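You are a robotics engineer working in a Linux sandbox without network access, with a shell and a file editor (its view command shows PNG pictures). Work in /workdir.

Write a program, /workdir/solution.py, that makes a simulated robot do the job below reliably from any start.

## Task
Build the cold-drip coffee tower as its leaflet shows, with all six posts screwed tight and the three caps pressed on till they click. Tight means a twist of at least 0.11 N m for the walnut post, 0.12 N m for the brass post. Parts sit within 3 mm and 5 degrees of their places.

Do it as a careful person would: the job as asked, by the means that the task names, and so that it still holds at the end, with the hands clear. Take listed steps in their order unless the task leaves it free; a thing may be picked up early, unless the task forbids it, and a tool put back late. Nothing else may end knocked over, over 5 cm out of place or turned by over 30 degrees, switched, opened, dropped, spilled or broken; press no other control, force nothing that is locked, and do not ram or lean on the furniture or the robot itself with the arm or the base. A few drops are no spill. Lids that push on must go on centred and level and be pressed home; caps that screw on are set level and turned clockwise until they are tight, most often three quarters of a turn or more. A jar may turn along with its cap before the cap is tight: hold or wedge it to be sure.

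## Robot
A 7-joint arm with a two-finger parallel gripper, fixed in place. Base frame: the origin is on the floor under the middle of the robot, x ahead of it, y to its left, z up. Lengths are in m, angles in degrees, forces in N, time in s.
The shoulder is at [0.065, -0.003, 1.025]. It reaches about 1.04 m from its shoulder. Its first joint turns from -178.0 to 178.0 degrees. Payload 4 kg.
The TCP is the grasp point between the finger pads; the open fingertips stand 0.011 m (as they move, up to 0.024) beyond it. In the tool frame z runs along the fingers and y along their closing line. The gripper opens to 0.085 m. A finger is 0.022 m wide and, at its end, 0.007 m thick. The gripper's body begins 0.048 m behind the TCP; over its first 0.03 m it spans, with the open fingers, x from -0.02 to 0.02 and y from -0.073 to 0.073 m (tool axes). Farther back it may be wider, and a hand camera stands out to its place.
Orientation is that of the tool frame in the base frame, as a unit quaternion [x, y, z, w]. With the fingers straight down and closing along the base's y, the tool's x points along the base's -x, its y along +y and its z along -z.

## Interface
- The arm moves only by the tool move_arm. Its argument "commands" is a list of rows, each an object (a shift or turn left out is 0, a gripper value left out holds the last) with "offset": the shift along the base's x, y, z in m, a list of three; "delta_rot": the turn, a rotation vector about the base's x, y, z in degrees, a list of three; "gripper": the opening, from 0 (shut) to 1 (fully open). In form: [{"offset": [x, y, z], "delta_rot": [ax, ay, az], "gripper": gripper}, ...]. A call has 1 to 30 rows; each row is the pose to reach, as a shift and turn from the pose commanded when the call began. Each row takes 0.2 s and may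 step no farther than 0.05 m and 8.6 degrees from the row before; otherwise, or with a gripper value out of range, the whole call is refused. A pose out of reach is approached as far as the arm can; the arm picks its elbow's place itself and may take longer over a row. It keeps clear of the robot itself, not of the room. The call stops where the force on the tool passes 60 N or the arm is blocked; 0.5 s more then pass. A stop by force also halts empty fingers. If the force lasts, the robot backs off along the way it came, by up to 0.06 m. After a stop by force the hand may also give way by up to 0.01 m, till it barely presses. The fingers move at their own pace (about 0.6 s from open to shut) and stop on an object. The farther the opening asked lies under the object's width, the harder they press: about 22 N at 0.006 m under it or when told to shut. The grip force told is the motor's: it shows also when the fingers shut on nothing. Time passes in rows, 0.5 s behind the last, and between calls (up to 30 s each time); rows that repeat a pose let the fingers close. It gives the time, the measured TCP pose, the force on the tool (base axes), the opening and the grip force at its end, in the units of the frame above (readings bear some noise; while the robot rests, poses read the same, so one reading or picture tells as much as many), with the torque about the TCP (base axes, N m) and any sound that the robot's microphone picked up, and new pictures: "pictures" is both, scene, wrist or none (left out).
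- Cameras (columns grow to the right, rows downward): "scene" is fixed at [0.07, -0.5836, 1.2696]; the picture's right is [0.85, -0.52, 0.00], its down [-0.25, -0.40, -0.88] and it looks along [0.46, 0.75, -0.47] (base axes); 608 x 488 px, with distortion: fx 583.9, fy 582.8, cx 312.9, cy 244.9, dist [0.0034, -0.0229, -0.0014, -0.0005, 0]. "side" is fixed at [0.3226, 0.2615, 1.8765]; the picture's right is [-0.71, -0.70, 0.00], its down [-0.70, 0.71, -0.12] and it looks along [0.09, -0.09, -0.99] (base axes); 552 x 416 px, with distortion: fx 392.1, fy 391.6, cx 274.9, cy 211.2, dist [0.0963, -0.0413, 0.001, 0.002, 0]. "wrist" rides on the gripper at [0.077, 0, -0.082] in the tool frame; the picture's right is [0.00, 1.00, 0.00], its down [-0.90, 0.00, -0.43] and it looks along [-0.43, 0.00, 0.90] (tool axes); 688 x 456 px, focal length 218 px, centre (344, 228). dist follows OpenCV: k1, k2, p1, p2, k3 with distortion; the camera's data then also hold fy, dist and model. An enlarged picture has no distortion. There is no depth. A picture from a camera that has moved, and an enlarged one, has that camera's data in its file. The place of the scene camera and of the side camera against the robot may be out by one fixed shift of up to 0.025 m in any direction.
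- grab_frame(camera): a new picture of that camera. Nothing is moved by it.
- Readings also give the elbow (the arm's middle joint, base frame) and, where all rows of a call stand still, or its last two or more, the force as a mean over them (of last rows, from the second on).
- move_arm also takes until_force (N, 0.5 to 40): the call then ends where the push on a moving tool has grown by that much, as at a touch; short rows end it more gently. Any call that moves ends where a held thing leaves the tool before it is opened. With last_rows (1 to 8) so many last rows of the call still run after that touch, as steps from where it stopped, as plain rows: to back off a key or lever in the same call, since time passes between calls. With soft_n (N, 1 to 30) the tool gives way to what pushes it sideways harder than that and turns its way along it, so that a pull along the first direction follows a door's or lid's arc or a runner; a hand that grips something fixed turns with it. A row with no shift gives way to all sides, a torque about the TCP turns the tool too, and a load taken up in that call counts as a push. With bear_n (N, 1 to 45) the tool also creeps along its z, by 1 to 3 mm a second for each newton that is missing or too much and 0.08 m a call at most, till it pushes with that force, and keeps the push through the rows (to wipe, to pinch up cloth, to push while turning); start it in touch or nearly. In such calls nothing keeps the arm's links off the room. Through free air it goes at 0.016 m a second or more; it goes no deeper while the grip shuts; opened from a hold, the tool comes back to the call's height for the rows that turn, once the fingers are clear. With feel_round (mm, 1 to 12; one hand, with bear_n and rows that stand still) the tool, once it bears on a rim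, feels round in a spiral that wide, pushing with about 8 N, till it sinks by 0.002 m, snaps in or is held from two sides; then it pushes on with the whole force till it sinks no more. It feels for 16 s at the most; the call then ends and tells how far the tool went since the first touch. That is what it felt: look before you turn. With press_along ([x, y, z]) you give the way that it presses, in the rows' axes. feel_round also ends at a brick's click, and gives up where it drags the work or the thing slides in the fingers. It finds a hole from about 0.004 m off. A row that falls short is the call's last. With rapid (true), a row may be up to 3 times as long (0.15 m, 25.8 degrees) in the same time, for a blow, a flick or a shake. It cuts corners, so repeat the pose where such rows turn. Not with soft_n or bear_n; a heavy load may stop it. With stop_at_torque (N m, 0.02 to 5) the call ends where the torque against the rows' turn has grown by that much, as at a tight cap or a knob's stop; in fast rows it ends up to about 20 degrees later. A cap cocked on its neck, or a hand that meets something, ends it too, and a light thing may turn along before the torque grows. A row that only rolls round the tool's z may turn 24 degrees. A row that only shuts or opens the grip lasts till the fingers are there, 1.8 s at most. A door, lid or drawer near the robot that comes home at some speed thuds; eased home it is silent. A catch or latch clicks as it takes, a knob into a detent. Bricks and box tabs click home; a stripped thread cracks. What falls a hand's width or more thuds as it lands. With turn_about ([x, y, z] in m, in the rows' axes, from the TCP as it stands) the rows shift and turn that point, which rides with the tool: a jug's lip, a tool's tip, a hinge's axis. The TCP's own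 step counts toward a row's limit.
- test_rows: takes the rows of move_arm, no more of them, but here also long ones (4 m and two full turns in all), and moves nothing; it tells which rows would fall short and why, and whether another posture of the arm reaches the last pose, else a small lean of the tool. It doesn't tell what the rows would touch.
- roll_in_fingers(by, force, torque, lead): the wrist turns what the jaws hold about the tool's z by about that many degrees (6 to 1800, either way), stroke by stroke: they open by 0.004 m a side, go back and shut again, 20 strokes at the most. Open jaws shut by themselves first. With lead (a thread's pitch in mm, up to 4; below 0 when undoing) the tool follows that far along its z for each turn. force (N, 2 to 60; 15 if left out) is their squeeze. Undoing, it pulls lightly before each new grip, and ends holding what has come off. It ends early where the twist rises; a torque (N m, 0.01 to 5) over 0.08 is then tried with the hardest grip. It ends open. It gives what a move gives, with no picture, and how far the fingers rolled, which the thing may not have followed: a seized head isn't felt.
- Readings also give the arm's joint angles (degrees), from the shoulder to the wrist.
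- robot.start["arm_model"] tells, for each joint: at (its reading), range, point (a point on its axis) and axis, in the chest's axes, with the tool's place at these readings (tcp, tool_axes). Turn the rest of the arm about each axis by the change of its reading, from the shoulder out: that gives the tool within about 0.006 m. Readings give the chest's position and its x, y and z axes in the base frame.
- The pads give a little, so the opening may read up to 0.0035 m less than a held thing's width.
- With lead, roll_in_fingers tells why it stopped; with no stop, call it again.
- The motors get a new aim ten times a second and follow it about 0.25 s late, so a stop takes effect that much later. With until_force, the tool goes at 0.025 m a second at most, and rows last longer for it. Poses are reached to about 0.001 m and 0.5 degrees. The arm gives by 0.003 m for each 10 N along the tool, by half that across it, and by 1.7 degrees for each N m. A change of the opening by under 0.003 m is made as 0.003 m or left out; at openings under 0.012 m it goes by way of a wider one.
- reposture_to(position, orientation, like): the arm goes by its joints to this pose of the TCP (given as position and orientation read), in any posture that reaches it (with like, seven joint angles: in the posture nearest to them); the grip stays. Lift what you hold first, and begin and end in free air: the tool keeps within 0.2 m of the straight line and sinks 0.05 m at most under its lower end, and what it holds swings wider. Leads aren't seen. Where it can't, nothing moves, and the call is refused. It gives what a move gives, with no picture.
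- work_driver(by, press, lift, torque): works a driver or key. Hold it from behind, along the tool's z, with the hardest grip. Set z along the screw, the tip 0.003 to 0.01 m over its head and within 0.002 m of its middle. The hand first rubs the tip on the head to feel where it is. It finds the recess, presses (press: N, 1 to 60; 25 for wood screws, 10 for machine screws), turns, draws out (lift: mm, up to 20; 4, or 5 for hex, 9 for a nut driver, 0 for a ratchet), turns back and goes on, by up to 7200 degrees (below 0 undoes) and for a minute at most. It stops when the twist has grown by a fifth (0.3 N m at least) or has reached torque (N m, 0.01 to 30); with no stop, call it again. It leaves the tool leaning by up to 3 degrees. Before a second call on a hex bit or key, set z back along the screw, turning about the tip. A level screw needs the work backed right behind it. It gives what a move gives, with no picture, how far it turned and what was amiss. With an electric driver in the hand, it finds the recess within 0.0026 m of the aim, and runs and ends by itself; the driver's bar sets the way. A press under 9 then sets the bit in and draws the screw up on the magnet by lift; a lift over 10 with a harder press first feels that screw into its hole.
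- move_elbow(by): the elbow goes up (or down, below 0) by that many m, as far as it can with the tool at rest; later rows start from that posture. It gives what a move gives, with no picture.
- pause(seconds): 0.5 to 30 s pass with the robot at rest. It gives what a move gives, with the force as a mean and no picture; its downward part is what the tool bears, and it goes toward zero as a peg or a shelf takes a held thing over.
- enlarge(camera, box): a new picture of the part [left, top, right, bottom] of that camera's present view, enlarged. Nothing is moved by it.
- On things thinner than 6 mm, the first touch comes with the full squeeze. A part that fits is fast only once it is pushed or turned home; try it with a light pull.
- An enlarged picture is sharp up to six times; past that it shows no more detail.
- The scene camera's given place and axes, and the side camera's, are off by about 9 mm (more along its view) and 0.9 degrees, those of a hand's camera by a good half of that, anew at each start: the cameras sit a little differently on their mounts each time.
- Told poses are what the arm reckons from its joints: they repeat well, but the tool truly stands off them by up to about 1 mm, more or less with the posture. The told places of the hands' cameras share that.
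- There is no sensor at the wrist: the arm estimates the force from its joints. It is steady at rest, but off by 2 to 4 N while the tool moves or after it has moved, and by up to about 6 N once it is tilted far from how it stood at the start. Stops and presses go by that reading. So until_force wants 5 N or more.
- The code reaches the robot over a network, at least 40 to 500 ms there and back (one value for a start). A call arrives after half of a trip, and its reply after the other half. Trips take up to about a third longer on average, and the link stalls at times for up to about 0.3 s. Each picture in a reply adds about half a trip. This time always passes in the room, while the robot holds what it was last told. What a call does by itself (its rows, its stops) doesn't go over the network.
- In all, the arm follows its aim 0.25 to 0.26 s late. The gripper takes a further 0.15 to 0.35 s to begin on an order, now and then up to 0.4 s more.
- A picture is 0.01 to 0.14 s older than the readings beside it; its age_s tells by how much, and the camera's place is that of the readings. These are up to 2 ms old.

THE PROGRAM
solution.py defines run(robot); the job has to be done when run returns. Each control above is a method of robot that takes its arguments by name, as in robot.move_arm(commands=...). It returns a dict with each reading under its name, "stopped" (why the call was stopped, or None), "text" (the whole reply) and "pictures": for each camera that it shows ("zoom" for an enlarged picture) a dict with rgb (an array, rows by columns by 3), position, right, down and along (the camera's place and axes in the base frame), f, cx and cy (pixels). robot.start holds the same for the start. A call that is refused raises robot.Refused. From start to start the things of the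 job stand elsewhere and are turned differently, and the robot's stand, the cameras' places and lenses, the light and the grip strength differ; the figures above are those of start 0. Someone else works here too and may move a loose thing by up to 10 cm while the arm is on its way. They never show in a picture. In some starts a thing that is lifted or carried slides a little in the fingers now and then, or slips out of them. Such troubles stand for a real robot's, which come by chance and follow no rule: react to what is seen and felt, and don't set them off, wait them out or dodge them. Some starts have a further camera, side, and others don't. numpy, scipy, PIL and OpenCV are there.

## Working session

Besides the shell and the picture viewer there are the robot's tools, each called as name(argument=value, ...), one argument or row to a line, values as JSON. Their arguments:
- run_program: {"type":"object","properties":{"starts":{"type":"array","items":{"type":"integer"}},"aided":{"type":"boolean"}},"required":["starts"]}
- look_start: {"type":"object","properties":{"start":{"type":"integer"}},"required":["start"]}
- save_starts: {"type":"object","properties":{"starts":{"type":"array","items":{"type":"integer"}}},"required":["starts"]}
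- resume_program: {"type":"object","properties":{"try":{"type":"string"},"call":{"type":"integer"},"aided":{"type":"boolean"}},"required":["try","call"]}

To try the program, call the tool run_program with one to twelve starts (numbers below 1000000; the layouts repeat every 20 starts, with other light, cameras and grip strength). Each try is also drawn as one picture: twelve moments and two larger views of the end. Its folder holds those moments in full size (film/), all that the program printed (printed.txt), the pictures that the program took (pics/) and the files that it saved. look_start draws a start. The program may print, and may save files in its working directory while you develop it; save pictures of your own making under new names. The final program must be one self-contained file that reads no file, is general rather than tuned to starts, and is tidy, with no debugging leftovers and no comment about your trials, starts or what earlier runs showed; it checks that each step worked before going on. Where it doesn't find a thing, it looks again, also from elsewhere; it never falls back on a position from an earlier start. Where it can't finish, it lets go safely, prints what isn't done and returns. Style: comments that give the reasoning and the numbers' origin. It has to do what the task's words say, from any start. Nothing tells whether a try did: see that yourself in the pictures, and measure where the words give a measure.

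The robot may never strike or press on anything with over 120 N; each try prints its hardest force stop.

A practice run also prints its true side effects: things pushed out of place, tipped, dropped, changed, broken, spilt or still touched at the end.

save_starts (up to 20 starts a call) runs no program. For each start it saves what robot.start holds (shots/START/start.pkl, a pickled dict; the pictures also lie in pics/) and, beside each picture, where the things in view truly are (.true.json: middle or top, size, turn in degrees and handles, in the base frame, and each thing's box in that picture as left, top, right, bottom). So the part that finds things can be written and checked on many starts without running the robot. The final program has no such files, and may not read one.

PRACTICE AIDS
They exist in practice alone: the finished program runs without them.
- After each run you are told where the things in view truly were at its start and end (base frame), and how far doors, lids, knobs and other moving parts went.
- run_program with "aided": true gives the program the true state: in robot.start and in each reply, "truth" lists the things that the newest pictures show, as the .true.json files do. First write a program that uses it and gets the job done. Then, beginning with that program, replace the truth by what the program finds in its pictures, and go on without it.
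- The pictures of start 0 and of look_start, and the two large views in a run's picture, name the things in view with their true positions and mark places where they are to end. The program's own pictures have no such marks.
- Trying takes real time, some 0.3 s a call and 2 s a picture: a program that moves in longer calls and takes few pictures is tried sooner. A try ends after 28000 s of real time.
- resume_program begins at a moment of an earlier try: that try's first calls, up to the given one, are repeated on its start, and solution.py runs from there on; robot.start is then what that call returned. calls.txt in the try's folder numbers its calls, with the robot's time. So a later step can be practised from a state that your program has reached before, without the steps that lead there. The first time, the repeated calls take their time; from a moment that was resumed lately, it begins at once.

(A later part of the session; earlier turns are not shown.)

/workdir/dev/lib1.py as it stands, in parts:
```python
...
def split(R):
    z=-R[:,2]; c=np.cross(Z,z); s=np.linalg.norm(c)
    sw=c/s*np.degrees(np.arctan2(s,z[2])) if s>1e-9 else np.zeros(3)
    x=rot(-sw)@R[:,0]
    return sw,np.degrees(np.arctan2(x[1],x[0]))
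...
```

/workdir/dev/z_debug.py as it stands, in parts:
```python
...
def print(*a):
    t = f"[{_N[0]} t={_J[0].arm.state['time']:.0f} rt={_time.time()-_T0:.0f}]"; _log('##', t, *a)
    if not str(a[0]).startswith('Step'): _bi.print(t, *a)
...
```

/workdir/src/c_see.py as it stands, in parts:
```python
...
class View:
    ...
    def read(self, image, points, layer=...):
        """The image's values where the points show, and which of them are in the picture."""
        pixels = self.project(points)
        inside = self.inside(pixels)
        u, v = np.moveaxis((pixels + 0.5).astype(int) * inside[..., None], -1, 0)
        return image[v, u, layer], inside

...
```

run_program(
  starts=[112,106,101,102,111,116,108,115],
)

```text
start 112: the program ran to its end; ended at 2101 s after 528 calls; force stops 0; side effects: none; picture: runs/015_start112/film.png
truly, at the start (base frame, m): tower base middle [0.52, 0.1, 0.767], turned -90.0 degrees; ring shelf middle [0.468, -0.09, 0.771], turned -90.0 degrees; ring shelf middle [0.64, -0.09, 0.771], turned -90.0 degrees; blue-banded beaker middle [0.721, 0.325, 0.785], turned 86.0 degrees; beaker lid middle [0.44, -0.213, 0.766], turned -90.0 degrees; steel filter cup middle [0.585, 0.245, 0.793], turned -90.0 degrees; drip screen middle [0.53, -0.213, 0.799], turned -90.0 degrees; amber water jar middle [0.585, 0.32, 0.805], turned -90.0 degrees; jar lid middle [0.625, -0.213, 0.774], turned -90.0 degrees; walnut post middle [0.415, 0.415, 0.823], turned -90.0 degrees; brass post middle [0.48, 0.415, 0.819], turned -90.0 degrees; post cap middle [0.658, 0.278, 0.759], turned -80.0 degrees; walnut post middle [0.415, 0.355, 0.823], turned -90.0 degrees; brass post middle [0.48, 0.355, 0.819], turned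 -90.0 degrees; post cap middle [0.461, 0.227, 0.768], turned -123.0 degrees; walnut post middle [0.415, 0.295, 0.823], turned -90.0 degrees
truly, at the end (base frame, m): tower base middle [0.521, 0.1, 0.767], turned -90.0 degrees; ring shelf middle [0.521, 0.1, 0.885], turned -90.0 degrees; ring shelf middle [0.521, 0.099, 1.0], turned -89.0 degrees; blue-banded beaker middle [0.521, 0.1, 0.807], turned 72.0 degrees; beaker lid middle [0.521, 0.1, 0.843], turned -30.0 degrees; steel filter cup middle [0.523, 0.101, 0.899], turned -135.0 degrees; drip screen middle [0.522, 0.1, 0.91], turned -44.0 degrees; amber water jar middle [0.521, 0.099, 1.012], turned -104.0 degrees; jar lid middle [0.521, 0.098, 1.069], turned -60.0 degrees; walnut post middle [0.49, 0.047, 0.837], turned -112.0 degrees; brass post middle [0.49, 0.047, 0.951], turned -151.0 degrees; post cap middle [0.49, 0.047, 1.016], turned 62.0 degrees; walnut post middle [0.49, 0.152, 0.837], turned -143.0 degrees; brass post middle [0.49, 0.152, 0.951], turned -127.0 degrees; post cap middle [0.582, 0.1, 1.016], turned 178.0 degrees; walnut post middle [0.582, 0.1, 0.837], turned -112.0 degrees
[328 t=1480 rt=3662]   the fingers did not get hold of the cap
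[358 t=1570 rt=3793]   the fingers did not get hold of the cap
[385 t=1656 rt=3914]   the cap is not where it was seen
[415 t=1746 rt=4059]   the fingers did not get hold of the cap
[526 t=2095 rt=4734] The tower is built.

start 106: the program ran to its end; ended at 1663 s after 371 calls; force stops 0; side effects: none; picture: runs/015_start106/film.png
truly, at the start (base frame, m): tower base middle [0.57, 0.2, 0.767], turned -90.0 degrees; ring shelf middle [0.536, 0.011, 0.771], turned -90.0 degrees; ring shelf middle [0.708, 0.011, 0.771], turned -90.0 degrees; blue-banded beaker middle [0.766, 0.256, 0.785], turned 116.0 degrees; beaker lid middle [0.508, -0.112, 0.766], turned -90.0 degrees; steel filter cup middle [0.635, 0.345, 0.793], turned -90.0 degrees; drip screen middle [0.598, -0.112, 0.799], turned -90.0 degrees; amber water jar middle [0.635, 0.42, 0.805], turned -90.0 degrees; jar lid middle [0.693, -0.112, 0.774], turned -90.0 degrees; walnut post middle [0.465, 0.515, 0.823], turned -90.0 degrees; brass post middle [0.53, 0.515, 0.819], turned -90.0 degrees; post cap middle [0.443, 0.269, 0.76], turned -39.0 degrees; walnut post middle [0.465, 0.455, 0.823], turned -90.0 degrees; brass post middle [0.53, 0.455, 0.819], turned -90.0 degrees; post cap middle [0.515, 0.34, 0.768], turned 0.0 degrees; walnut post middle [0.465, 0.395, 0.823], turned -90.0 degrees
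truly, at the end (base frame, m): tower base middle [0.57, 0.2, 0.767], turned -90.0 degrees; ring shelf middle [0.57, 0.201, 0.885], turned -90.0 degrees; ring shelf middle [0.571, 0.2, 1.0], turned -90.0 degrees; blue-banded beaker middle [0.57, 0.2, 0.807], turned 117.0 degrees; beaker lid middle [0.571, 0.2, 0.843], turned -30.0 degrees; steel filter cup middle [0.571, 0.201, 0.899], turned -134.0 degrees; drip screen middle [0.57, 0.2, 0.91], turned -45.0 degrees; amber water jar middle [0.571, 0.2, 1.012], turned -104.0 degrees; jar lid middle [0.57, 0.201, 1.069], turned -59.0 degrees; walnut post middle [0.54, 0.147, 0.837], turned -111.0 degrees; brass post middle [0.54, 0.147, 0.951], turned -143.0 degrees; post cap middle [0.631, 0.201, 1.016], turned 80.0 degrees; walnut post middle [0.539, 0.253, 0.837], turned -99.0 degrees; brass post middle [0.539, 0.253, 0.951], turned -115.0 degrees; post cap middle [0.539, 0.253, 1.016], turned -45.0 degrees; walnut post middle [0.631, 0.201, 0.837], turned -113.0 degrees
[369 t=1657 rt=3603] The tower is built.

start 101: the program ran to its end; ended at 1684 s after 391 calls; force stops 0; side effects: none; picture: runs/015_start101/film.png
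truly, at the start (base frame, m): tower base middle [0.57, 0.25, 0.767], turned -90.0 degrees; ring shelf middle [0.518, 0.06, 0.771], turned -90.0 degrees; ring shelf middle [0.69, 0.06, 0.771], turned -90.0 degrees; blue-banded beaker middle [0.618, 0.681, 0.785], turned 13.0 degrees; beaker lid middle [0.49, -0.063, 0.766], turned -90.0 degrees; steel filter cup middle [0.635, 0.395, 0.793], turned -90.0 degrees; drip screen middle [0.58, -0.063, 0.799], turned -90.0 degrees; amber water jar middle [0.635, 0.47, 0.805], turned -90.0 degrees; jar lid middle [0.675, -0.063, 0.774], turned -90.0 degrees; walnut post middle [0.465, 0.565, 0.823], turned -90.0 degrees; brass post middle [0.53, 0.565, 0.819], turned -90.0 degrees; post cap middle [0.719, 0.228, 0.76], turned 79.0 degrees; walnut post middle [0.465, 0.505, 0.823], turned -90.0 degrees; brass post middle [0.53, 0.505, 0.819], turned -90.0 degrees; post cap middle [0.515, 0.39, 0.768], turned 0.0 degrees; walnut post middle [0.465, 0.445, 0.823], turned -90.0 degrees
truly, at the end (base frame, m): tower base middle [0.571, 0.251, 0.767], turned -90.0 degrees; ring shelf middle [0.571, 0.251, 0.885], turned -90.0 degrees; ring shelf middle [0.571, 0.251, 1.0], turned -90.0 degrees; blue-banded beaker middle [0.571, 0.25, 0.807], turned 73.0 degrees; beaker lid middle [0.572, 0.25, 0.843], turned -89.0 degrees; steel filter cup middle [0.572, 0.252, 0.899], turned -120.0 degrees; drip screen middle [0.571, 0.252, 0.91], turned -60.0 degrees; amber water jar middle [0.571, 0.251, 1.012], turned -105.0 degrees; jar lid middle [0.571, 0.251, 1.069], turned -60.0 degrees; walnut post middle [0.54, 0.198, 0.837], turned -92.0 degrees; brass post middle [0.54, 0.198, 0.951], turned -115.0 degrees; post cap middle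 [0.54, 0.198, 1.016], turned 79.0 degrees; walnut post middle [0.54, 0.304, 0.837], turned -103.0 degrees; brass post middle [0.54, 0.304, 0.951], turned -128.0 degrees; post cap middle [0.632, 0.25, 1.016], turned -45.0 degrees; walnut post middle [0.632, 0.25, 0.837], turned -100.0 degrees
[143 t=679 rt=1888]   the part slipped out of the fingers
[389 t=1679 rt=3856] The tower is built.

start 102: the program ran to its end; ended at 1694 s after 376 calls; force stops 0; side effects: none; picture: runs/015_start102/film.png
truly, at the start (base frame, m): tower base middle [0.57, 0.2, 0.767], turned -90.0 degrees; ring shelf middle [0.518, 0.01, 0.771], turned -90.0 degrees; ring shelf middle [0.69, 0.01, 0.771], turned -90.0 degrees; blue-banded beaker middle [0.654, 0.632, 0.785], turned -22.0 degrees; beaker lid middle [0.49, -0.113, 0.766], turned -90.0 degrees; steel filter cup middle [0.635, 0.345, 0.793], turned -90.0 degrees; drip screen middle [0.58, -0.113, 0.799], turned -90.0 degrees; amber water jar middle [0.635, 0.42, 0.805], turned -90.0 degrees; jar lid middle [0.675, -0.113, 0.774], turned -90.0 degrees; walnut post middle [0.465, 0.515, 0.823], turned -90.0 degrees; brass post middle [0.53, 0.515, 0.819], turned -90.0 degrees; post cap middle [0.438, 0.241, 0.76], turned 114.0 degrees; walnut post middle [0.465, 0.455, 0.823], turned -90.0 degrees; brass post middle [0.53, 0.455, 0.819], turned -90.0 degrees; post cap middle [0.522, 0.312, 0.768], turned 55.0 degrees; walnut post middle [0.465, 0.395, 0.823], turned -90.0 degrees
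truly, at the end (base frame, m): tower base middle [0.57, 0.2, 0.767], turned -90.0 degrees; ring shelf middle [0.57, 0.2, 0.885], turned -90.0 degrees; ring shelf middle [0.571, 0.199, 1.0], turned -90.0 degrees; blue-banded beaker middle [0.57, 0.2, 0.807], turned -112.0 degrees; beaker lid middle [0.57, 0.2, 0.843], turned -30.0 degrees; steel filter cup middle [0.57, 0.2, 0.899], turned -134.0 degrees; drip screen middle [0.569, 0.199, 0.91], turned -48.0 degrees; amber water jar middle [0.57, 0.2, 1.012], turned -107.0 degrees; jar lid middle [0.57, 0.199, 1.069], turned -60.0 degrees; walnut post middle [0.539, 0.147, 0.837], turned -118.0 degrees; brass post middle [0.539, 0.147, 0.951], turned -151.0 degrees; post cap middle [0.631, 0.2, 1.016], turned 9.0 degrees; walnut post middle [0.539, 0.253, 0.837], turned -141.0 degrees; brass post middle [0.539, 0.253, 0.951], turned -110.0 degrees; post cap middle [0.539, 0.253, 1.016], turned -35.0 degrees; walnut post middle [0.631, 0.2, 0.837], turned -120.0 degrees
[160 t=751 rt=1854]   the part slipped out of the fingers
[374 t=1688 rt=3655] The tower is built.

start 111: the program ran to its end; ended at 1639 s after 339 calls; force stops 0; side effects: none; picture: runs/015_start111/film.png
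truly, at the start (base frame, m): tower base middle [0.57, 0.2, 0.767], turned -90.0 degrees; ring shelf middle [0.518, 0.01, 0.771], turned -90.0 degrees; ring shelf middle [0.69, 0.01, 0.771], turned -90.0 degrees; blue-banded beaker middle [0.637, 0.651, 0.785], turned -57.0 degrees; beaker lid middle [0.49, -0.113, 0.766], turned -90.0 degrees; steel filter cup middle [0.635, 0.345, 0.793], turned -90.0 degrees; drip screen middle [0.58, -0.113, 0.799], turned -90.0 degrees; amber water jar middle [0.635, 0.42, 0.805], turned -90.0 degrees; jar lid middle [0.675, -0.113, 0.774], turned -90.0 degrees; walnut post middle [0.465, 0.515, 0.823], turned -90.0 degrees; brass post middle [0.53, 0.515, 0.819], turned -90.0 degrees; post cap middle [0.736, 0.338, 0.76], turned -171.0 degrees; walnut post middle [0.465, 0.455, 0.823], turned -90.0 degrees; brass post middle [0.53, 0.455, 0.819], turned -90.0 degrees; post cap middle [0.515, 0.34, 0.768], turned 0.0 degrees; walnut post middle [0.465, 0.395, 0.823], turned -90.0 degrees
truly, at the end (base frame, m): tower base middle [0.57, 0.2, 0.767], turned -90.0 degrees; ring shelf middle [0.569, 0.201, 0.885], turned -90.0 degrees; ring shelf middle [0.571, 0.2, 1.0], turned -89.0 degrees; blue-banded beaker middle [0.571, 0.2, 0.807], turned -147.0 degrees; beaker lid middle [0.572, 0.2, 0.843], turned -30.0 degrees; steel filter cup middle [0.57, 0.201, 0.899], turned -135.0 degrees; drip screen middle [0.569, 0.2, 0.91], turned -46.0 degrees; amber water jar middle [0.57, 0.2, 1.012], turned -104.0 degrees; jar lid middle [0.57, 0.199, 1.069], turned -60.0 degrees; walnut post middle [0.54, 0.147, 0.837], turned -112.0 degrees; brass post middle [0.54, 0.147, 0.951], turned -135.0 degrees; post cap middle [0.54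, 0.147, 1.016], turned 160.0 degrees; walnut post middle [0.54, 0.253, 0.837], turned -101.0 degrees; brass post middle [0.54, 0.253, 0.951], turned -117.0 degrees; post cap middle [0.631, 0.201, 1.016], turned -44.0 degrees; walnut post middle [0.631, 0.201, 0.837], turned -116.0 degrees
[337 t=1632 rt=3654] The tower is built.

start 116: the program ran to its end; ended at 1636 s after 365 calls; force stops 0; side effects: none; picture: runs/015_start116/film.png
truly, at the start (base frame, m): tower base middle [0.52, 0.25, 0.767], turned -90.0 degrees; ring shelf middle [0.468, 0.06, 0.771], turned -90.0 degrees; ring shelf middle [0.64, 0.06, 0.771], turned -90.0 degrees; blue-banded beaker middle [0.604, 0.675, 0.785], turned -179.0 degrees; beaker lid middle [0.44, -0.063, 0.766], turned -90.0 degrees; steel filter cup middle [0.585, 0.395, 0.793], turned -90.0 degrees; drip screen middle [0.53, -0.063, 0.799], turned -90.0 degrees; amber water jar middle [0.585, 0.47, 0.805], turned -90.0 degrees; jar lid middle [0.395, -0.171, 0.766], turned 45.0 degrees; walnut post middle [0.415, 0.565, 0.823], turned -90.0 degrees; brass post middle [0.48, 0.565, 0.819], turned -90.0 degrees; post cap middle [0.377, 0.293, 0.76], turned 136.0 degrees; walnut post middle [0.415, 0.505, 0.823], turned -90.0 degrees; brass post middle [0.48, 0.505, 0.819], turned -90.0 degrees; post cap middle [0.465, 0.39, 0.768], turned 0.0 degrees; walnut post middle [0.415, 0.445, 0.823], turned -90.0 degrees
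truly, at the end (base frame, m): tower base middle [0.52, 0.25, 0.767], turned -90.0 degrees; ring shelf middle [0.521, 0.249, 0.885], turned -90.0 degrees; ring shelf middle [0.521, 0.249, 1.0], turned -90.0 degrees; blue-banded beaker middle [0.521, 0.249, 0.807], turned 75.0 degrees; beaker lid middle [0.521, 0.249, 0.843], turned -91.0 degrees; steel filter cup middle [0.522, 0.249, 0.899], turned -120.0 degrees; drip screen middle [0.521, 0.248, 0.91], turned -45.0 degrees; amber water jar middle [0.521, 0.249, 1.012], turned -105.0 degrees; jar lid middle [0.521, 0.25, 1.069], turned 105.0 degrees; walnut post middle [0.489, 0.197, 0.837], turned -100.0 degrees; brass post middle [0.489, 0.197, 0.951], turned -140.0 degrees; post cap middle [0.581, 0.249, 1.016], turned 46.0 degrees; walnut post middle [0.49, 0.303, 0.837], turned -115.0 degrees; brass post middle [0.49, 0.303, 0.951], turned -115.0 degrees; post cap middle [0.49, 0.303, 1.016], turned -45.0 degrees; walnut post middle [0.581, 0.249, 0.837], turned -99.0 degrees
[35 t=131 rt=836]   the beaker is not where it was seen
[363 t=1630 rt=3513] The tower is built.

start 108: the program ran to its end; ended at 1596 s after 343 calls; force stops 0; side effects: none; picture: runs/015_start108/film.png
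truly, at the start (base frame, m): tower base middle [0.57, 0.1, 0.767], turned -90.0 degrees; ring shelf middle [0.518, -0.09, 0.771], turned -90.0 degrees; ring shelf middle [0.69, -0.09, 0.771], turned -90.0 degrees; blue-banded beaker middle [0.605, 0.475, 0.79], turned 103.0 degrees; beaker lid middle [0.49, -0.213, 0.766], turned -90.0 degrees; steel filter cup middle [0.635, 0.245, 0.793], turned -90.0 degrees; drip screen middle [0.58, -0.213, 0.799], turned -90.0 degrees; amber water jar middle [0.635, 0.32, 0.805], turned -90.0 degrees; jar lid middle [0.761, 0.086, 0.766], turned 157.0 degrees; walnut post middle [0.465, 0.415, 0.823], turned -90.0 degrees; brass post middle [0.53, 0.415, 0.819], turned -90.0 degrees; post cap middle [0.723, 0.239, 0.76], turned -137.0 degrees; walnut post middle [0.465, 0.355, 0.823], turned -90.0 degrees; brass post middle [0.53, 0.355, 0.819], turned -90.0 degrees; post cap middle [0.515, 0.228, 0.768], turned 84.0 degrees; walnut post middle [0.465, 0.295, 0.823], turned -90.0 degrees
truly, at the end (base frame, m): tower base middle [0.57, 0.099, 0.767], turned -90.0 degrees; ring shelf middle [0.57, 0.099, 0.885], turned -90.0 degrees; ring shelf middle [0.57, 0.098, 1.0], turned -90.0 degrees; blue-banded beaker middle [0.57, 0.099, 0.807], turned 42.0 degrees; beaker lid middle [0.571, 0.099, 0.843], turned -30.0 degrees; steel filter cup middle [0.57, 0.099, 0.899], turned -135.0 degrees; drip screen middle [0.57, 0.099, 0.91], turned -60.0 degrees; amber water jar middle [0.57, 0.098, 1.012], turned -104.0 degrees; jar lid middle [0.571, 0.099, 1.069], turned 173.0 degrees; walnut post middle [0.539, 0.046, 0.837], turned -114.0 degrees; brass post middle [0.539, 0.046, 0.951], turned -153.0 degrees; post cap middle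 [0.539, 0.046, 1.016], turned -151.0 degrees; walnut post middle [0.539, 0.152, 0.837], turned -143.0 degrees; brass post middle [0.539, 0.152, 0.951], turned -129.0 degrees; post cap middle [0.631, 0.099, 1.016], turned 25.0 degrees; walnut post middle [0.631, 0.099, 0.837], turned -114.0 degrees
[341 t=1590 rt=3529] The tower is built.

start 115: the program ran to its end; ended at 1766 s after 387 calls; force stops 0; side effects: none; picture: runs/015_start115/film.png
truly, at the start (base frame, m): tower base middle [0.62, 0.15, 0.767], turned -90.0 degrees; ring shelf middle [0.568, -0.04, 0.771], turned -90.0 degrees; ring shelf middle [0.74, -0.04, 0.771], turned -90.0 degrees; blue-banded beaker middle [0.824, 0.294, 0.785], turned 9.0 degrees; beaker lid middle [0.54, -0.163, 0.766], turned -90.0 degrees; steel filter cup middle [0.685, 0.295, 0.793], turned -90.0 degrees; drip screen middle [0.63, -0.163, 0.799], turned -90.0 degrees; amber water jar middle [0.685, 0.37, 0.805], turned -90.0 degrees; jar lid middle [0.725, -0.163, 0.774], turned -90.0 degrees; walnut post middle [0.515, 0.465, 0.823], turned -90.0 degrees; brass post middle [0.58, 0.465, 0.819], turned -90.0 degrees; post cap middle [0.761, 0.346, 0.76], turned -45.0 degrees; walnut post middle [0.515, 0.405, 0.823], turned -90.0 degrees; brass post middle [0.58, 0.405, 0.819], turned -90.0 degrees; post cap middle [0.565, 0.29, 0.768], turned 0.0 degrees; walnut post middle [0.515, 0.345, 0.823], turned -90.0 degrees
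truly, at the end (base frame, m): tower base middle [0.62, 0.15, 0.767], turned -90.0 degrees; ring shelf middle [0.62, 0.149, 0.885], turned -90.0 degrees; ring shelf middle [0.62, 0.15, 1.0], turned -90.0 degrees; blue-banded beaker middle [0.62, 0.149, 0.807], turned 38.0 degrees; beaker lid middle [0.621, 0.15, 0.843], turned -111.0 degrees; steel filter cup middle [0.621, 0.15, 0.899], turned -135.0 degrees; drip screen middle [0.62, 0.15, 0.91], turned -60.0 degrees; amber water jar middle [0.62, 0.15, 1.012], turned -106.0 degrees; jar lid middle [0.62, 0.15, 1.069], turned -60.0 degrees; walnut post middle [0.589, 0.097, 0.837], turned -114.0 degrees; brass post middle [0.589, 0.097, 0.951], turned -143.0 degrees; post cap middle [0.589, 0.097, 1.016], turned -75.0 degrees; walnut post middle [0.589, 0.202, 0.837], turned -144.0 degrees; brass post middle [0.589, 0.202, 0.951], turned -128.0 degrees; post cap middle [0.681, 0.15, 1.016], turned -56.0 degrees; walnut post middle [0.681, 0.149, 0.837], turned -112.0 degrees
[345 t=1644 rt=3807]   the jar lid is not where it was seen
[385 t=1760 rt=3988] The tower is built.
```

```bash
cd /workdir; for d in runs/015_start*; do echo "$d tight=$(grep -c 'torque asked' $d/dbg.txt) snaps=$(grep -c "snap" $d/dbg.txt) thud=$(grep -c thud $d/dbg.txt) feel=$(grep -c feel_round $d/dbg.txt) lowered=$(grep -c LOWERED $d/dbg.txt) sights=$(grep -c '^sight' $d/dbg.txt) maxF=$(python3 - <<E
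import re
print(max(sum(float(x)**2 for x in m.split())**.5 for m in re.findall(r'F=\[([^\]]*)\]',open('$d/dbg.txt').read())).__round__(1))
E
)"; done; grep -h -o "'heard': [^}]*" runs/015_start*/dbg.txt | sort | uniq -c
```

```text
runs/015_start101 tight=6 snaps=3 thud=0 feel=1 lowered=18 sights=38 maxF=4.3
runs/015_start102 tight=6 snaps=3 thud=0 feel=0 lowered=18 sights=34 maxF=4.1
runs/015_start106 tight=6 snaps=3 thud=0 feel=0 lowered=19 sights=38 maxF=8.9
runs/015_start108 tight=6 snaps=3 thud=0 feel=0 lowered=17 sights=34 maxF=4.5
runs/015_start111 tight=6 snaps=3 thud=0 feel=0 lowered=17 sights=34 maxF=5.4
runs/015_start112 tight=6 snaps=3 thud=0 feel=1 lowered=19 sights=46 maxF=7.0
runs/015_start115 tight=6 snaps=3 thud=0 feel=0 lowered=18 sights=36 maxF=3.9
runs/015_start116 tight=6 snaps=3 thud=0 feel=0 lowered=17 sights=34 maxF=4.9
     24 'heard': 'snap'
```

View /workdir/runs/015_start112/film.png

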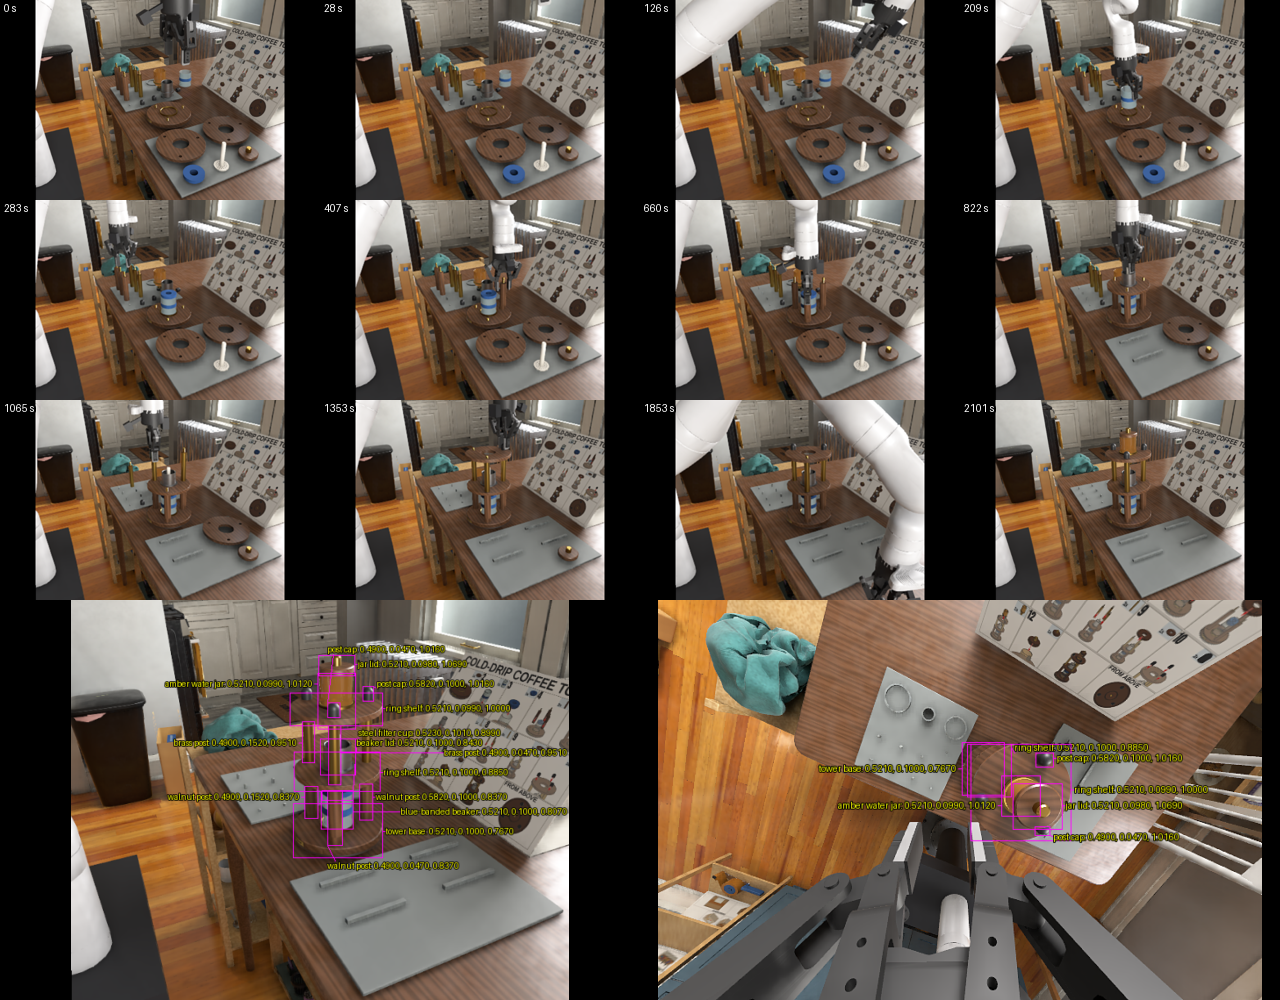

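```bash
cd /workdir; for x in 101:143 102:160; do s=${x%:*}; n=${x#*:}; echo == $s; grep -B9 -A2 "^## \[$n " runs/015_start$s/dbg.txt | cut -c1-260; grep -A16 -m1 -E "^survey" <(sed -n "/^## \[$n /,\$p" runs/015_start$s/dbg.txt) | grep -E "survey|shelf" | cut -c1-200; done; grep -B9 -A1 "^## \[167 " runs/014_start99/dbg.txt | cut -c1-260
```

```text
== 101
## [137 t=660 rt=1851] Step 5 of 17 is done: walnut post.
TRANSFER shelf@[518.9  60.7 764.9] tilt 0.0 h20 -> shelf@[571.7 250.3 878.9] tilt 0.0 h0 lean 0/0 [ -0.   39.2 -28. ] [ 0.  66.1 -9.4]
  138 move_a 24  t=670 p=[544.4  17.6 825.3] e=[ 0.4  0.4 -0.4] F=[ 0.5  1.1 -1. ] w=67.6 j=[ 1 38 -2 96  2 46 27] el=11  
confirm 139 shelf@[519.   60.6 764.9] tilt 0.1 h-3 m=0.70 e=0.73
  140 move_a 10 {'until_force': 8} t=673 p=[544.6  17.3 780. ] e=[ 0.5  0.1 -0.6] F=[ 0.8 -0.4  0.7] w=67.6 j=[ 1 43 -2 98  2 40 26] el=11  
  141 move_a 1  t=674 p=[544.6  17.4 781.2] e=[0.5 0.2 0.6] F=[ 0.9 -0.4  0.1] w=52.7 j=[ 1 43 -2 98  2 40 26] el=12  
  142 move_a 4  t=676 p=[544.6  16.9 795.9] e=[ 0.5 -0.3  0.3] F=[ 0.5  1.2 -1.8] w=52.7 j=[ 1 41 -2 97  2 42 26] el=11  
  143 move_a 20  t=679 p=[581.7  42.9 821. ] e=[0. 0. 0.] F=[ 0.2 -0.9 -1.7] w=41.6 j=[ 4 43 -2 87  2 51 24] el=12  stopped in row 5: the held thing left the tool; the commanded pose is now the measured one
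LOWERED shelf foot off [ -16.1 -164.4  -74. ] tilt 0.6
## [143 t=679 rt=1888]   the part slipped out of the fingers
  144 move_a 14  t=682 p=[ 581.7   42.9 1198.8] e=[ 0.   0.  -0.1] F=[ 1.9  1.  -1.3] w=41.6 j=[  4  32  -2  34   1 112  25] el=9  
  145 repost 0  t=685 p=[ 361.5  360.4 1199. ] e=[0. 0. 0.] F=[ 0.9 -0.9 -0.8] w=41.6 j=[49 15 -2 61  1 94  0] el=7  
survey board 2074 tower ('base@[571.7 251.  748.9] tilt 0.0 h0', np.float64(-0.2), np.float64(0.54)) 
     shelf@[691.1  60.6 764.9] tilt 0.2 h-22 0.64 
     shelf@[519.9  60.9 764.6] tilt 0.2 h-68 0.63
confirm 167 shelf@[519.7  60.8 764.9] tilt 0.0 h-161 m=0.69 e=0.74
TRANSFER shelf@[519.7  60.8 764.9] tilt 0.0 h-161 -> shelf@[571.7 251.  878.9] tilt 0.0 h0 lean 0/0 [ 0.  40.8 43.8] [ 0.  71.4 59. ]
== 102
## [154 t=730 rt=1816] Step 7 of 17 is done: filter cup.
TRANSFER drip screen@[ 580.4 -113.1  756.7] tilt 0.0 h154 -> drip screen@[570.9 200.5 867.7] tilt 0.0 h0 lean 0/0 [-0.  54.4  2.7] [ 0.  72.6 -8.9]
  155 move_a 19  t=743 p=[ 580.3 -113.7  894.4] e=[-0.1 -0.6 -0.2] F=[-0.1  2.8 -0.1] w=26.0 j=[-7 38  9 81 -6 61  2] el=-16  
confirm 156 drip screen@[ 580.  -112.5  756.7] tilt 0.5 h-11 m=0.80 e=0.83
  157 move_a 9 {'until_force': 8} t=746 p=[ 580.6 -112.2  849.3] e=[-0.2  0.5 -0.3] F=[ 0.8  0.6 -0.2] w=26.0 j=[-8 42  8 84 -7 56  2] el=-17  
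  158 move_a 1  t=747 p=[ 580.9 -112.5  850.2] e=[0.1 0.2 0.6] F=[ 1.4  0.6 -0.5] w=12.1 j=[-8 41  8 84 -7 56  2] el=-18  
  159 move_a 4  t=749 p=[ 581.5 -112.7  864.9] e=[ 0.7 -0.   0.3] F=[ 0.6  1.3 -1.3] w=12.1 j=[-8 40  8 83 -6 58  2] el=-17  
  160 move_a 26  t=751 p=[ 581.  -112.4  865. ] e=[0. 0. 0.] F=[1.1 1.  0.2] w=0.0 j=[-8 40  8 83 -6 58  2] el=-17  stopped in row 1: the held thing left the tool; the commanded pose is now the measured one
LOWERED drip screen foot off [   9.5 -312.7  -96.2] tilt 0.4
## [160 t=751 rt=1854]   the part slipped out of the fingers
  161 move_a 13  t=755 p=[ 580.8 -112.6 1199.1] e=[-0.2 -0.2  0.4] F=[ 0.4  2.3 -1.3] w=0.0 j=[ -9  34   9  31  -6 113   0] el=-6  
  162 repost 0  t=758 p=[ 362.   359.7 1199.1] e=[0. 0. 0.] F=[ 1.3  0.4 -2.4] w=0.0 j=[49 15 -1 61  0 93  0] el=8  
survey board 2108 tower ('base@[570.7 200.2 748.7] tilt 0.0 h0', np.float64(-0.2), np.float64(0.6)) 
     shelf@[690.5  10.2 764.2] tilt 0.1 h-21 0.71 
TRANSFER shelf@[533.2 -64.9 765.1] tilt 0.0 h-70 -> shelf@[570.9  99.8 879.1] tilt 0.0 h0 lean 0/0 [  0.   42.6 -43.8] [  0.   61.6 -24. ]
  161 move_e 0 {'by': 0.2} t=704 p=[533.3 -65.5 897.5] e=[0. 0. 0.] F=[ 0.4 -0.7 -0.6] w=67.7 j=[  6  32  21  94 -13  57 -48] el=-48  
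  162 move_a 20  t=709 p=[ 560.4 -107.2  825.9] e=[0.9 0.5 0. ] F=[ 0.9 -1.1  1.3] w=67.7 j=[-14  41  -4  90   4  49  41] el=18  
confirm 163 shelf@[533.4 -65.  765.1] tilt 0.1 h-36 m=0.75 e=0.80
  164 move_a 9 {'until_force': 8} t=712 p=[ 559.1 -107.8  780.5] e=[-0.6 -0.  -0.3] F=[ 0.2 -1.6  0. ] w=67.7 j=[-15  45  -4  92   4  43  41] el=18  
  165 move_a 1  t=713 p=[ 559.7 -109.2  782.1] e=[-0.  -1.4  1.3] F=[ 2.  -3.2  2.2] w=52.9 j=[-15  45  -4  92   4  43  41] el=19  
  166 move_a 4  t=714 p=[ 559.  -108.3  795.9] e=[-0.7 -0.5  0.1] F=[ 1.5 -0.9 -0.9] w=52.9 j=[-15  44  -4  92   4  45  41] el=19  
  167 move_a 17  t=717 p=[ 559.4 -108.1  883.9] e=[0. 0. 0.] F=[ 1.5  0.2 -0.5] w=41.7 j=[-16  36  -5  87   3  57  42] el=19  stopped in row 5: the held thing left the tool; the commanded pose is now the measured one
LOWERED shelf foot off [ -37.3 -164.8  -12.2] tilt 0.1
## [167 t=717 rt=1048]   the part slipped out of the fingers
  168 move_a 12  t=720 p=[ 558.7 -108.  1199.9] e=[-0.7  0.1  0.8] F=[ 1.3  0.  -0.4] w=41.7 j=[-14  31  -5  36   2 112  43] el=12  
```

```bash
cd /workdir; sed -n '/Step 12 of/,/Step 13 of/p' runs/015_start112/dbg.txt | grep -v -E "move_a [0-9]+  t=|repost|move_e|jar" | cut -c1-270
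```

```text
## [272 t=1287 rt=3222] Step 12 of 17 is done: shelf.
confirm 276 cap@[463.4 223.9 759.4] tilt 5.5 h102 m=0.58 e=0.62
TRANSFER cap@[463.4 223.9 759.4] tilt 5.5 h102 -> cap@[ 583.2   97.5 1003.4] tilt 0.0 h0 lean 6/0 [ -8.   40.5 -36.1] [ 0.  82.1 -4.6]
confirm 278 cap@[464.3 225.9 759.4] tilt 5.4 h99 m=0.74 e=0.78
  279 move_a 10 {'until_force': 8} t=1328 p=[463.3 227.7 787.2] e=[-0.3  0.2  0.1] F=[-0.5  0.2  0.3] w=32.8 j=[ 30  42  -4 100  12  42  32] el=20  
sight 283 held moved [1.5 1.9 0.2] [ 0.4  0.4 -0. ] goal [ 583.    97.8 1003.4] moved [-0.2  0.3  0. ] yaw 0.3 e=0.68 p=0.87 tower=0.51
sight 285 held moved [0.1 0.3 0. ] [ 0.3  0.3 -0. ] goal [ 582.9   97.6 1003.4] moved [-0.  -0.2  0. ] yaw 0.4 e=0.76 p=0.85 tower=0.59
  286 move_a 19 {'until_force': 10} t=1353 p=[ 581.3   99.  1035. ] e=[0. 0. 0.] F=[ 1.  -1.2  2.4] w=18.9 j=[15 32  8 65 -3 84  7] el=-10 {'heard': 'snap'} stopped in row 9: the force on the tool changed by as much as was asked; the commanded pos
LOWERED cap foot off [ 1.1 -0.5  3.6] tilt 0.2
accept 289 cap [ 0.7 -0.1  3.8] tilt 0.1 m=0.59
  291 move_a 27 {'until_force': 24} t=1364 p=[ 582.9   97.9 1050.1] e=[0. 0. 0.] F=[-1.  -1.3  2.4] w=0.0 j=[15 31  8 63 -4 86  3] el=-10  stopped in row 21: the force on the tool changed by as much as was asked; the commanded po
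## [292 t=1364 rt=3419] Step 13 of 17 is done: cap.
```

```bash
cd /workdir; sed -n '/Step 13 of/,/Step 15 of/p' runs/015_start112/dbg.txt | grep -v -E "move_a ([2-9]|[0-9][0-9])  t=|repost|move_e|jar|^sight" | cut -c1-250
```

```text
## [292 t=1364 rt=3419] Step 13 of 17 is done: cap.
confirm 296 cap@[521.5 238.2 757. ] tilt 4.7 h-25 m=0.55 e=0.57
TRANSFER cap@[521.5 238.2 757. ] tilt 4.7 h-25 -> cap@[ 491.2  150.  1003.4] tilt 0.0 h0 lean 6/6 [ -1.9  54.1 -60.9] [ 0.4 84.2  3.5]
confirm 299 cap@[522.2 238.8 757. ] tilt 4.5 h-26 m=0.74 e=0.76
  300 move_a 9 {'until_force': 8} t=1403 p=[523.9 238.9 786.1] e=[-0.3 -0.6  0.3] F=[0.9 0.6 2.6] w=32.8 j=[ 23  49 -10  82  11  55  54] el=36  
  301 move_a 1  t=1404 p=[523.9 239.  786.3] e=[-0.3 -0.5  0.5] F=[1.1 0.1 1.4] w=19.1 j=[ 23  49 -10  83  11  54  54] el=36  
  307 move_a 19 {'until_force': 10} t=1423 p=[ 492.   152.2 1039.1] e=[0. 0. 0.] F=[0.  0.5 0.7] w=19.1 j=[22 25  5 76 -3 85 -2] el=-3  stopped in row 7: the force on the tool changed by as much as was asked; the commanded pos
  312 move_a 19 {'until_force': 10} t=1432 p=[ 492.   151.8 1038.4] e=[0. 0. 0.] F=[ 1.5 -0.4 -0.6] w=19.1 j=[21 25  4 76 -3 84 -2] el=-3  stopped in row 8: the force on the tool changed by as much as was asked; the commanded pos
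  313 move_a 2 {'bear_n': 10, 'feel_round': 3, 'press_along': [0, 0, -1]} t=1434 p=[ 491.1  151.4 1033.4] e=[0. 0. 0.] F=[1.1 0.7 0.7] w=19.1 j=[21 24  4 78 -3 83 -2] el=-2 {'heard': 'snap'} stopped in row 2: it sank and bears again, or is held from 
LOWERED cap foot off [-0.5 -0.6  0.5] tilt 0.3
  314 move_a 1  t=1435 p=[ 491.1  151.5 1033.5] e=[0.  0.1 0.1] F=[1.1 0.9 0.6] w=32.8 j=[21 24  4 78 -3 83 -2] el=-2  
accept 316 cap [-0.2 -0.8  2.2] tilt 0.2 m=0.65
  318 move_a 27 {'until_force': 24} t=1444 p=[ 491.9  150.5 1050.3] e=[0. 0. 0.] F=[-0.7  2.   3.8] w=0.0 j=[21 20  3 80 -1 79  1] el=1  stopped in row 18: the force on the tool changed by as much as was asked; the commanded po
  319 move_a 1  t=1445 p=[ 492.5  150.9 1055.6] e=[ 1.   0.1 -0.5] F=[ 0.7  0.3 -0.8] w=0.0 j=[21 21  3 79 -1 81  1] el=1  
## [319 t=1445 rt=3601] Step 14 of 17 is done: cap.
confirm 323 cap@[642.7 276.8 751.4] tilt 87.4 h-0 m=0.39 e=0.50
TRANSFER cap@[642.7 276.8 751.4] tilt 87.4 h-0 -> cap@[ 497.1 -341.6  757.7] tilt 90.0 h73 lean 9/12 [ 3.8 82.4 22.7] [-17.4  42.5 -90.8]
confirm 325 cap@[644.5 275.1 751.4] tilt 87.4 h5 m=0.33 e=0.36
  326 move_a 10 {'until_force': 8} t=1479 p=[655.  275.5 779.9] e=[0. 0. 0.] F=[0.1 0.4 3. ] w=32.8 j=[ 23  71   0  34  -3  84 -18] el=7  stopped in row 10: the force on the tool changed by as much as was asked; the commanded po
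  327 move_a 1  t=1479 p=[655.  275.8 780.1] e=[0.  0.3 0.2] F=[0.3 0.5 0.6] w=32.8 j=[ 23  71   0  33  -3  85 -18] el=6  
  328 move_a 1  t=1480 p=[660.  276.2 813.8] e=[-0.4 -0.2 -1. ] F=[ 1.2  0.8 -1.1] w=32.8 j=[ 23  72   0  26  -3  92 -18] el=6  
## [328 t=1480 rt=3662]   the fingers did not get hold of the cap
survey board 2108 tower ('base@[521.8  97.4 748.4] tilt 0.0 h0', np.float64(-0.1), np.float64(0.52)) 
     cap@[658.4 275.2 747.2] tilt 2.2 h75 0.45
confirm 353 cap@[642.6 277.1 751.4] tilt 86.8 h-2 m=0.37 e=0.48
TRANSFER cap@[642.6 277.1 751.4] tilt 86.8 h-2 -> cap@[ 497.1 -341.6  757.7] tilt 90.0 h73 lean 9/12 [ 3.8 80.6 24.7] [-17.4  42.5 -90.8]
confirm 355 cap@[644.5 275.5 751.4] tilt 86.8 h3 m=0.35 e=0.37
  356 move_a 10 {'until_force': 8} t=1568 p=[654.2 275.7 780.1] e=[0. 0. 0.] F=[0.9 1.2 1.5] w=32.8 j=[ 22  70  -4  35   0  83 -21] el=12  stopped in row 10: the force on the tool changed by as much as was asked; the commanded po
  357 move_a 1  t=1569 p=[654.4 275.8 780.1] e=[0.2 0.1 0. ] F=[0.9 1.2 1.2] w=32.8 j=[ 22  70  -4  35   0  83 -21] el=13  
  358 move_a 1  t=1570 p=[660.2 276.2 814.1] e=[ 0.4 -0.  -0.7] F=[ 1.1 -0.6 -1. ] w=32.8 j=[ 22  70  -3  29   0  89 -21] el=11  
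## [358 t=1570 rt=3793]   the fingers did not get hold of the cap
survey board 2108 tower ('base@[521.8  97.6 748.4] tilt 0.0 h0', np.float64(-0.1), np.float64(0.53)) 
     cap@[658.  275.4 749.1] tilt 2.2 h43 0.45
confirm 383 cap@[651.7 285.5 753.7] tilt 71.1 h-91 m=0.26 e=0.35
TRANSFER cap@[651.7 285.5 753.7] tilt 71.1 h-91 -> cap@[ 500.  -332.   748.3] tilt 0.0 h0 lean 29/42 [  38.1   50.4 -102.5] [27.8 97.  39.1]
confirm 385 cap@[651.6 285.4 753.7] tilt 71.1 h-92 m=0.20 e=0.31
## [385 t=1656 rt=3914]   the cap is not where it was seen
survey board 2108 tower ('base@[521.7  97.5 748.4] tilt 0.0 h0', np.float64(-0.0), np.float64(0.54)) 
     cap@[657.9 275.5 748.4] tilt 2.2 h50 0.44
confirm 410 cap@[642.7 276.8 751.3] tilt 84.6 h-1 m=0.28 e=0.36
TRANSFER cap@[642.7 276.8 751.3] tilt 84.6 h-1 -> cap@[ 497.1 -341.6  757.7] tilt 90.0 h73 lean 21/0 [27.  41.6 -3.2] [   0.    48.1 -110.2]
confirm 412 cap@[647.2 277.4 751.4] tilt 84.5 h5 m=0.44 e=0.48
  413 move_a 9 {'until_force': 8} t=1745 p=[653.2 268.6 780.5] e=[0. 0. 0.] F=[ 1.6 -0.1 -0.2] w=32.8 j=[ 10  56 -10  72 -14  44   0] el=37  stopped in row 9: the force on the tool changed by as much as was asked; the commanded pos
  414 move_a 1  t=1746 p=[652.9 267.5 780.6] e=[-0.3 -1.1  0.1] F=[2.  0.3 0.5] w=32.8 j=[ 10  56 -10  72 -14  44   0] el=38  
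  415 move_a 1  t=1746 p=[650.6 253.4 815.1] e=[-0.1 -0.9 -0.9] F=[-0.1  1.2  0.9] w=32.8 j=[  9  53 -10  72 -14  47   0] el=36  
## [415 t=1746 rt=4059]   the fingers did not get hold of the cap
survey board 2108 tower ('base@[521.8  97.5 748.4] tilt 0.0 h0', np.float64(-0.0), np.float64(0.53)) 
     cap@[650.7 274.1 755.5] tilt 78.8 h10 0.50
confirm 440 cap@[662.9 277.3 757.7] tilt 90.0 h-169 m=0.29 e=0.36
TRANSFER cap@[662.9 277.3 757.7] tilt 90.0 h-169 -> cap@[ 497.1 -341.6  757.7] tilt 90.0 h73 lean 6/6 [ 1.4 77.9 13. ] [ 7.  51.8 62. ]
confirm 442 cap@[662.9 276.7 757.7] tilt 90.0 h-168 m=0.35 e=0.37
  443 move_a 10 {'until_force': 8} t=1828 p=[658.4 275.8 780.4] e=[0.5 0.1 4.2] F=[-1.4 -0.9  6.8] w=32.8 j=[ 23  68  -4  39   2  78 -13] el=14  
  444 move_a 1  t=1828 p=[658.4 275.8 780.5] e=[0.  0.  0.1] F=[0.3 0.3 1.9] w=32.8 j=[ 23  68  -4  39   2  78 -13] el=13  
  445 move_a 1  t=1830 p=[658.3 275.7 780.2] e=[-0.1 -0.1 -0.2] F=[0.3 0.6 0.1] w=18.9 j=[ 23  68  -4  39   2  78 -13] el=14  
  452 move_a 16 {'until_force': 10} t=1852 p=[ 498.9 -337.6  779. ] e=[0. 0. 0.] F=[-0.4  1.   1.8] w=18.9 j=[-35  51  12  79 -19  55 -53] el=-31  stopped in row 8: the force on the tool changed by as much as was asked; the commanded pos
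LOWERED cap foot off [-0.1  0.1 -0.8] tilt 90.0
  453 move_a 1  t=1853 p=[ 498.9 -337.6  779. ] e=[0. 0. 0.] F=[0.2 0.7 1.2] w=32.3 j=[-35  51  12  79 -19  55 -53] el=-31  
confirm 458 cap@[ 501.6 -329.1  756.1] tilt 79.7 h-106 m=0.45 e=0.50
TRANSFER cap@[ 501.6 -329.1  756.1] tilt 79.7 h-106 -> cap@[560.  -92.  756.3] tilt 0.0 h0 lean 44/36 [  32.    91.4 -138.3] [  0.  107.9   0. ]
  460 move_a 1  t=1888 p=[ 486.5 -382.5  808.1] e=[ 0.4 -0.1 -0.5] F=[0.5 0.3 0.9] w=32.3 j=[-68  77 -38  38   1  95 122] el=76  
confirm 461 cap@[ 503.2 -329.8  756.1] tilt 79.8 h-107 m=0.64 e=0.73
  462 move_a 10 {'until_force': 8} t=1891 p=[ 496.5 -352.6  775.8] e=[ 0.4  0.5 -0.2] F=[ 1.4 -1.3  0.8] w=32.3 j=[-69  77 -40  48   2  86 121] el=96  
  463 move_a 1  t=1892 p=[ 496.4 -352.7  775.8] e=[ 0.3  0.4 -0.2] F=[ 1.1 -0.8  0.9] w=18.9 j=[-69  77 -40  48   2  86 121] el=96  
  470 move_a 16 {'until_force': 10} t=1908 p=[576.5 -93.4 788.3] e=[0. 0. 0.] F=[-0.1  0.   1. ] w=18.9 j=[ -8  77  12  30 -10 112   4] el=-12  stopped in row 7: the force on the tool changed by as much as was asked; the commanded pos
LOWERED cap foot off [0.4 0.4 1.7] tilt 0.1
  471 move_a 1  t=1909 p=[576.5 -93.4 788.2] e=[ 0.   0.  -0.1] F=[ 0.3 -0.1  0.6] w=32.8 j=[ -8  77  12  30 -10 111   4] el=-12  
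confirm 476 cap@[565.  -92.6 757.1] tilt 6.5 h-26 m=0.50 e=0.52
TRANSFER cap@[565.  -92.6 757.1] tilt 6.5 h-26 -> cap@[ 491.3   44.7 1003.4] tilt 0.0 h0 lean 7/0 [ 2.  54.3  2.4] [ 0.  74.4  6. ]
confirm 480 cap@[564.9 -92.9 757.2] tilt 6.4 h-25 m=0.65 e=0.66
  481 move_a 9 {'until_force': 8} t=1951 p=[566.8 -93.7 784.9] e=[ 0.3  0.2 -0. ] F=[ 0.  -0.7  0.4] w=32.8 j=[-12  49  -1  83  -1  55  -3] el=9  
  482 move_a 1  t=1953 p=[566.8 -93.7 785.1] e=[0.3 0.2 0.2] F=[ 0.2 -0.8  0.8] w=18.9 j=[-12  49  -1  83  -1  55  -3] el=9  
  488 move_a 19 {'until_force': 10} t=1972 p=[ 490.3   46.4 1032.6] e=[0. 0. 0.] F=[ 0.1 -0.9  0.1] w=18.9 j=[ 2 19 -6 86  2 76 -8] el=16 {'heard': 'snap'} stopped in row 10: the force on the tool changed by as much as was asked; the commanded po
LOWERED cap foot off [ 0.4 -0.2  1.5] tilt 0.4
  489 move_a 1  t=1973 p=[ 490.1   46.3 1033.9] e=[-0.2 -0.1  1.3] F=[-0.8  0.7 -0.2] w=32.3 j=[ 2 19 -6 86  2 76 -8] el=16  
accept 491 cap [-0.3 -0.4  2. ] tilt 0.2 m=0.61
  493 move_a 27 {'until_force': 24} t=1982 p=[ 491.7   45.  1050.3] e=[0. 0. 0.] F=[-1.   1.2  2.7] w=0.0 j=[ 1 18 -7 85  2 78 -2] el=17  stopped in row 18: the force on the tool changed by as much as was asked; the commanded po
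  494 move_a 1  t=1982 p=[ 491.8   44.4 1055.1] e=[ 0.1 -0.3 -1. ] F=[-0.9  0.5 -1.1] w=0.0 j=[ 1 18 -7 83  2 79 -2] el=17  
## [494 t=1982 rt=4520] Step 15 of 17 is done: cap.
```

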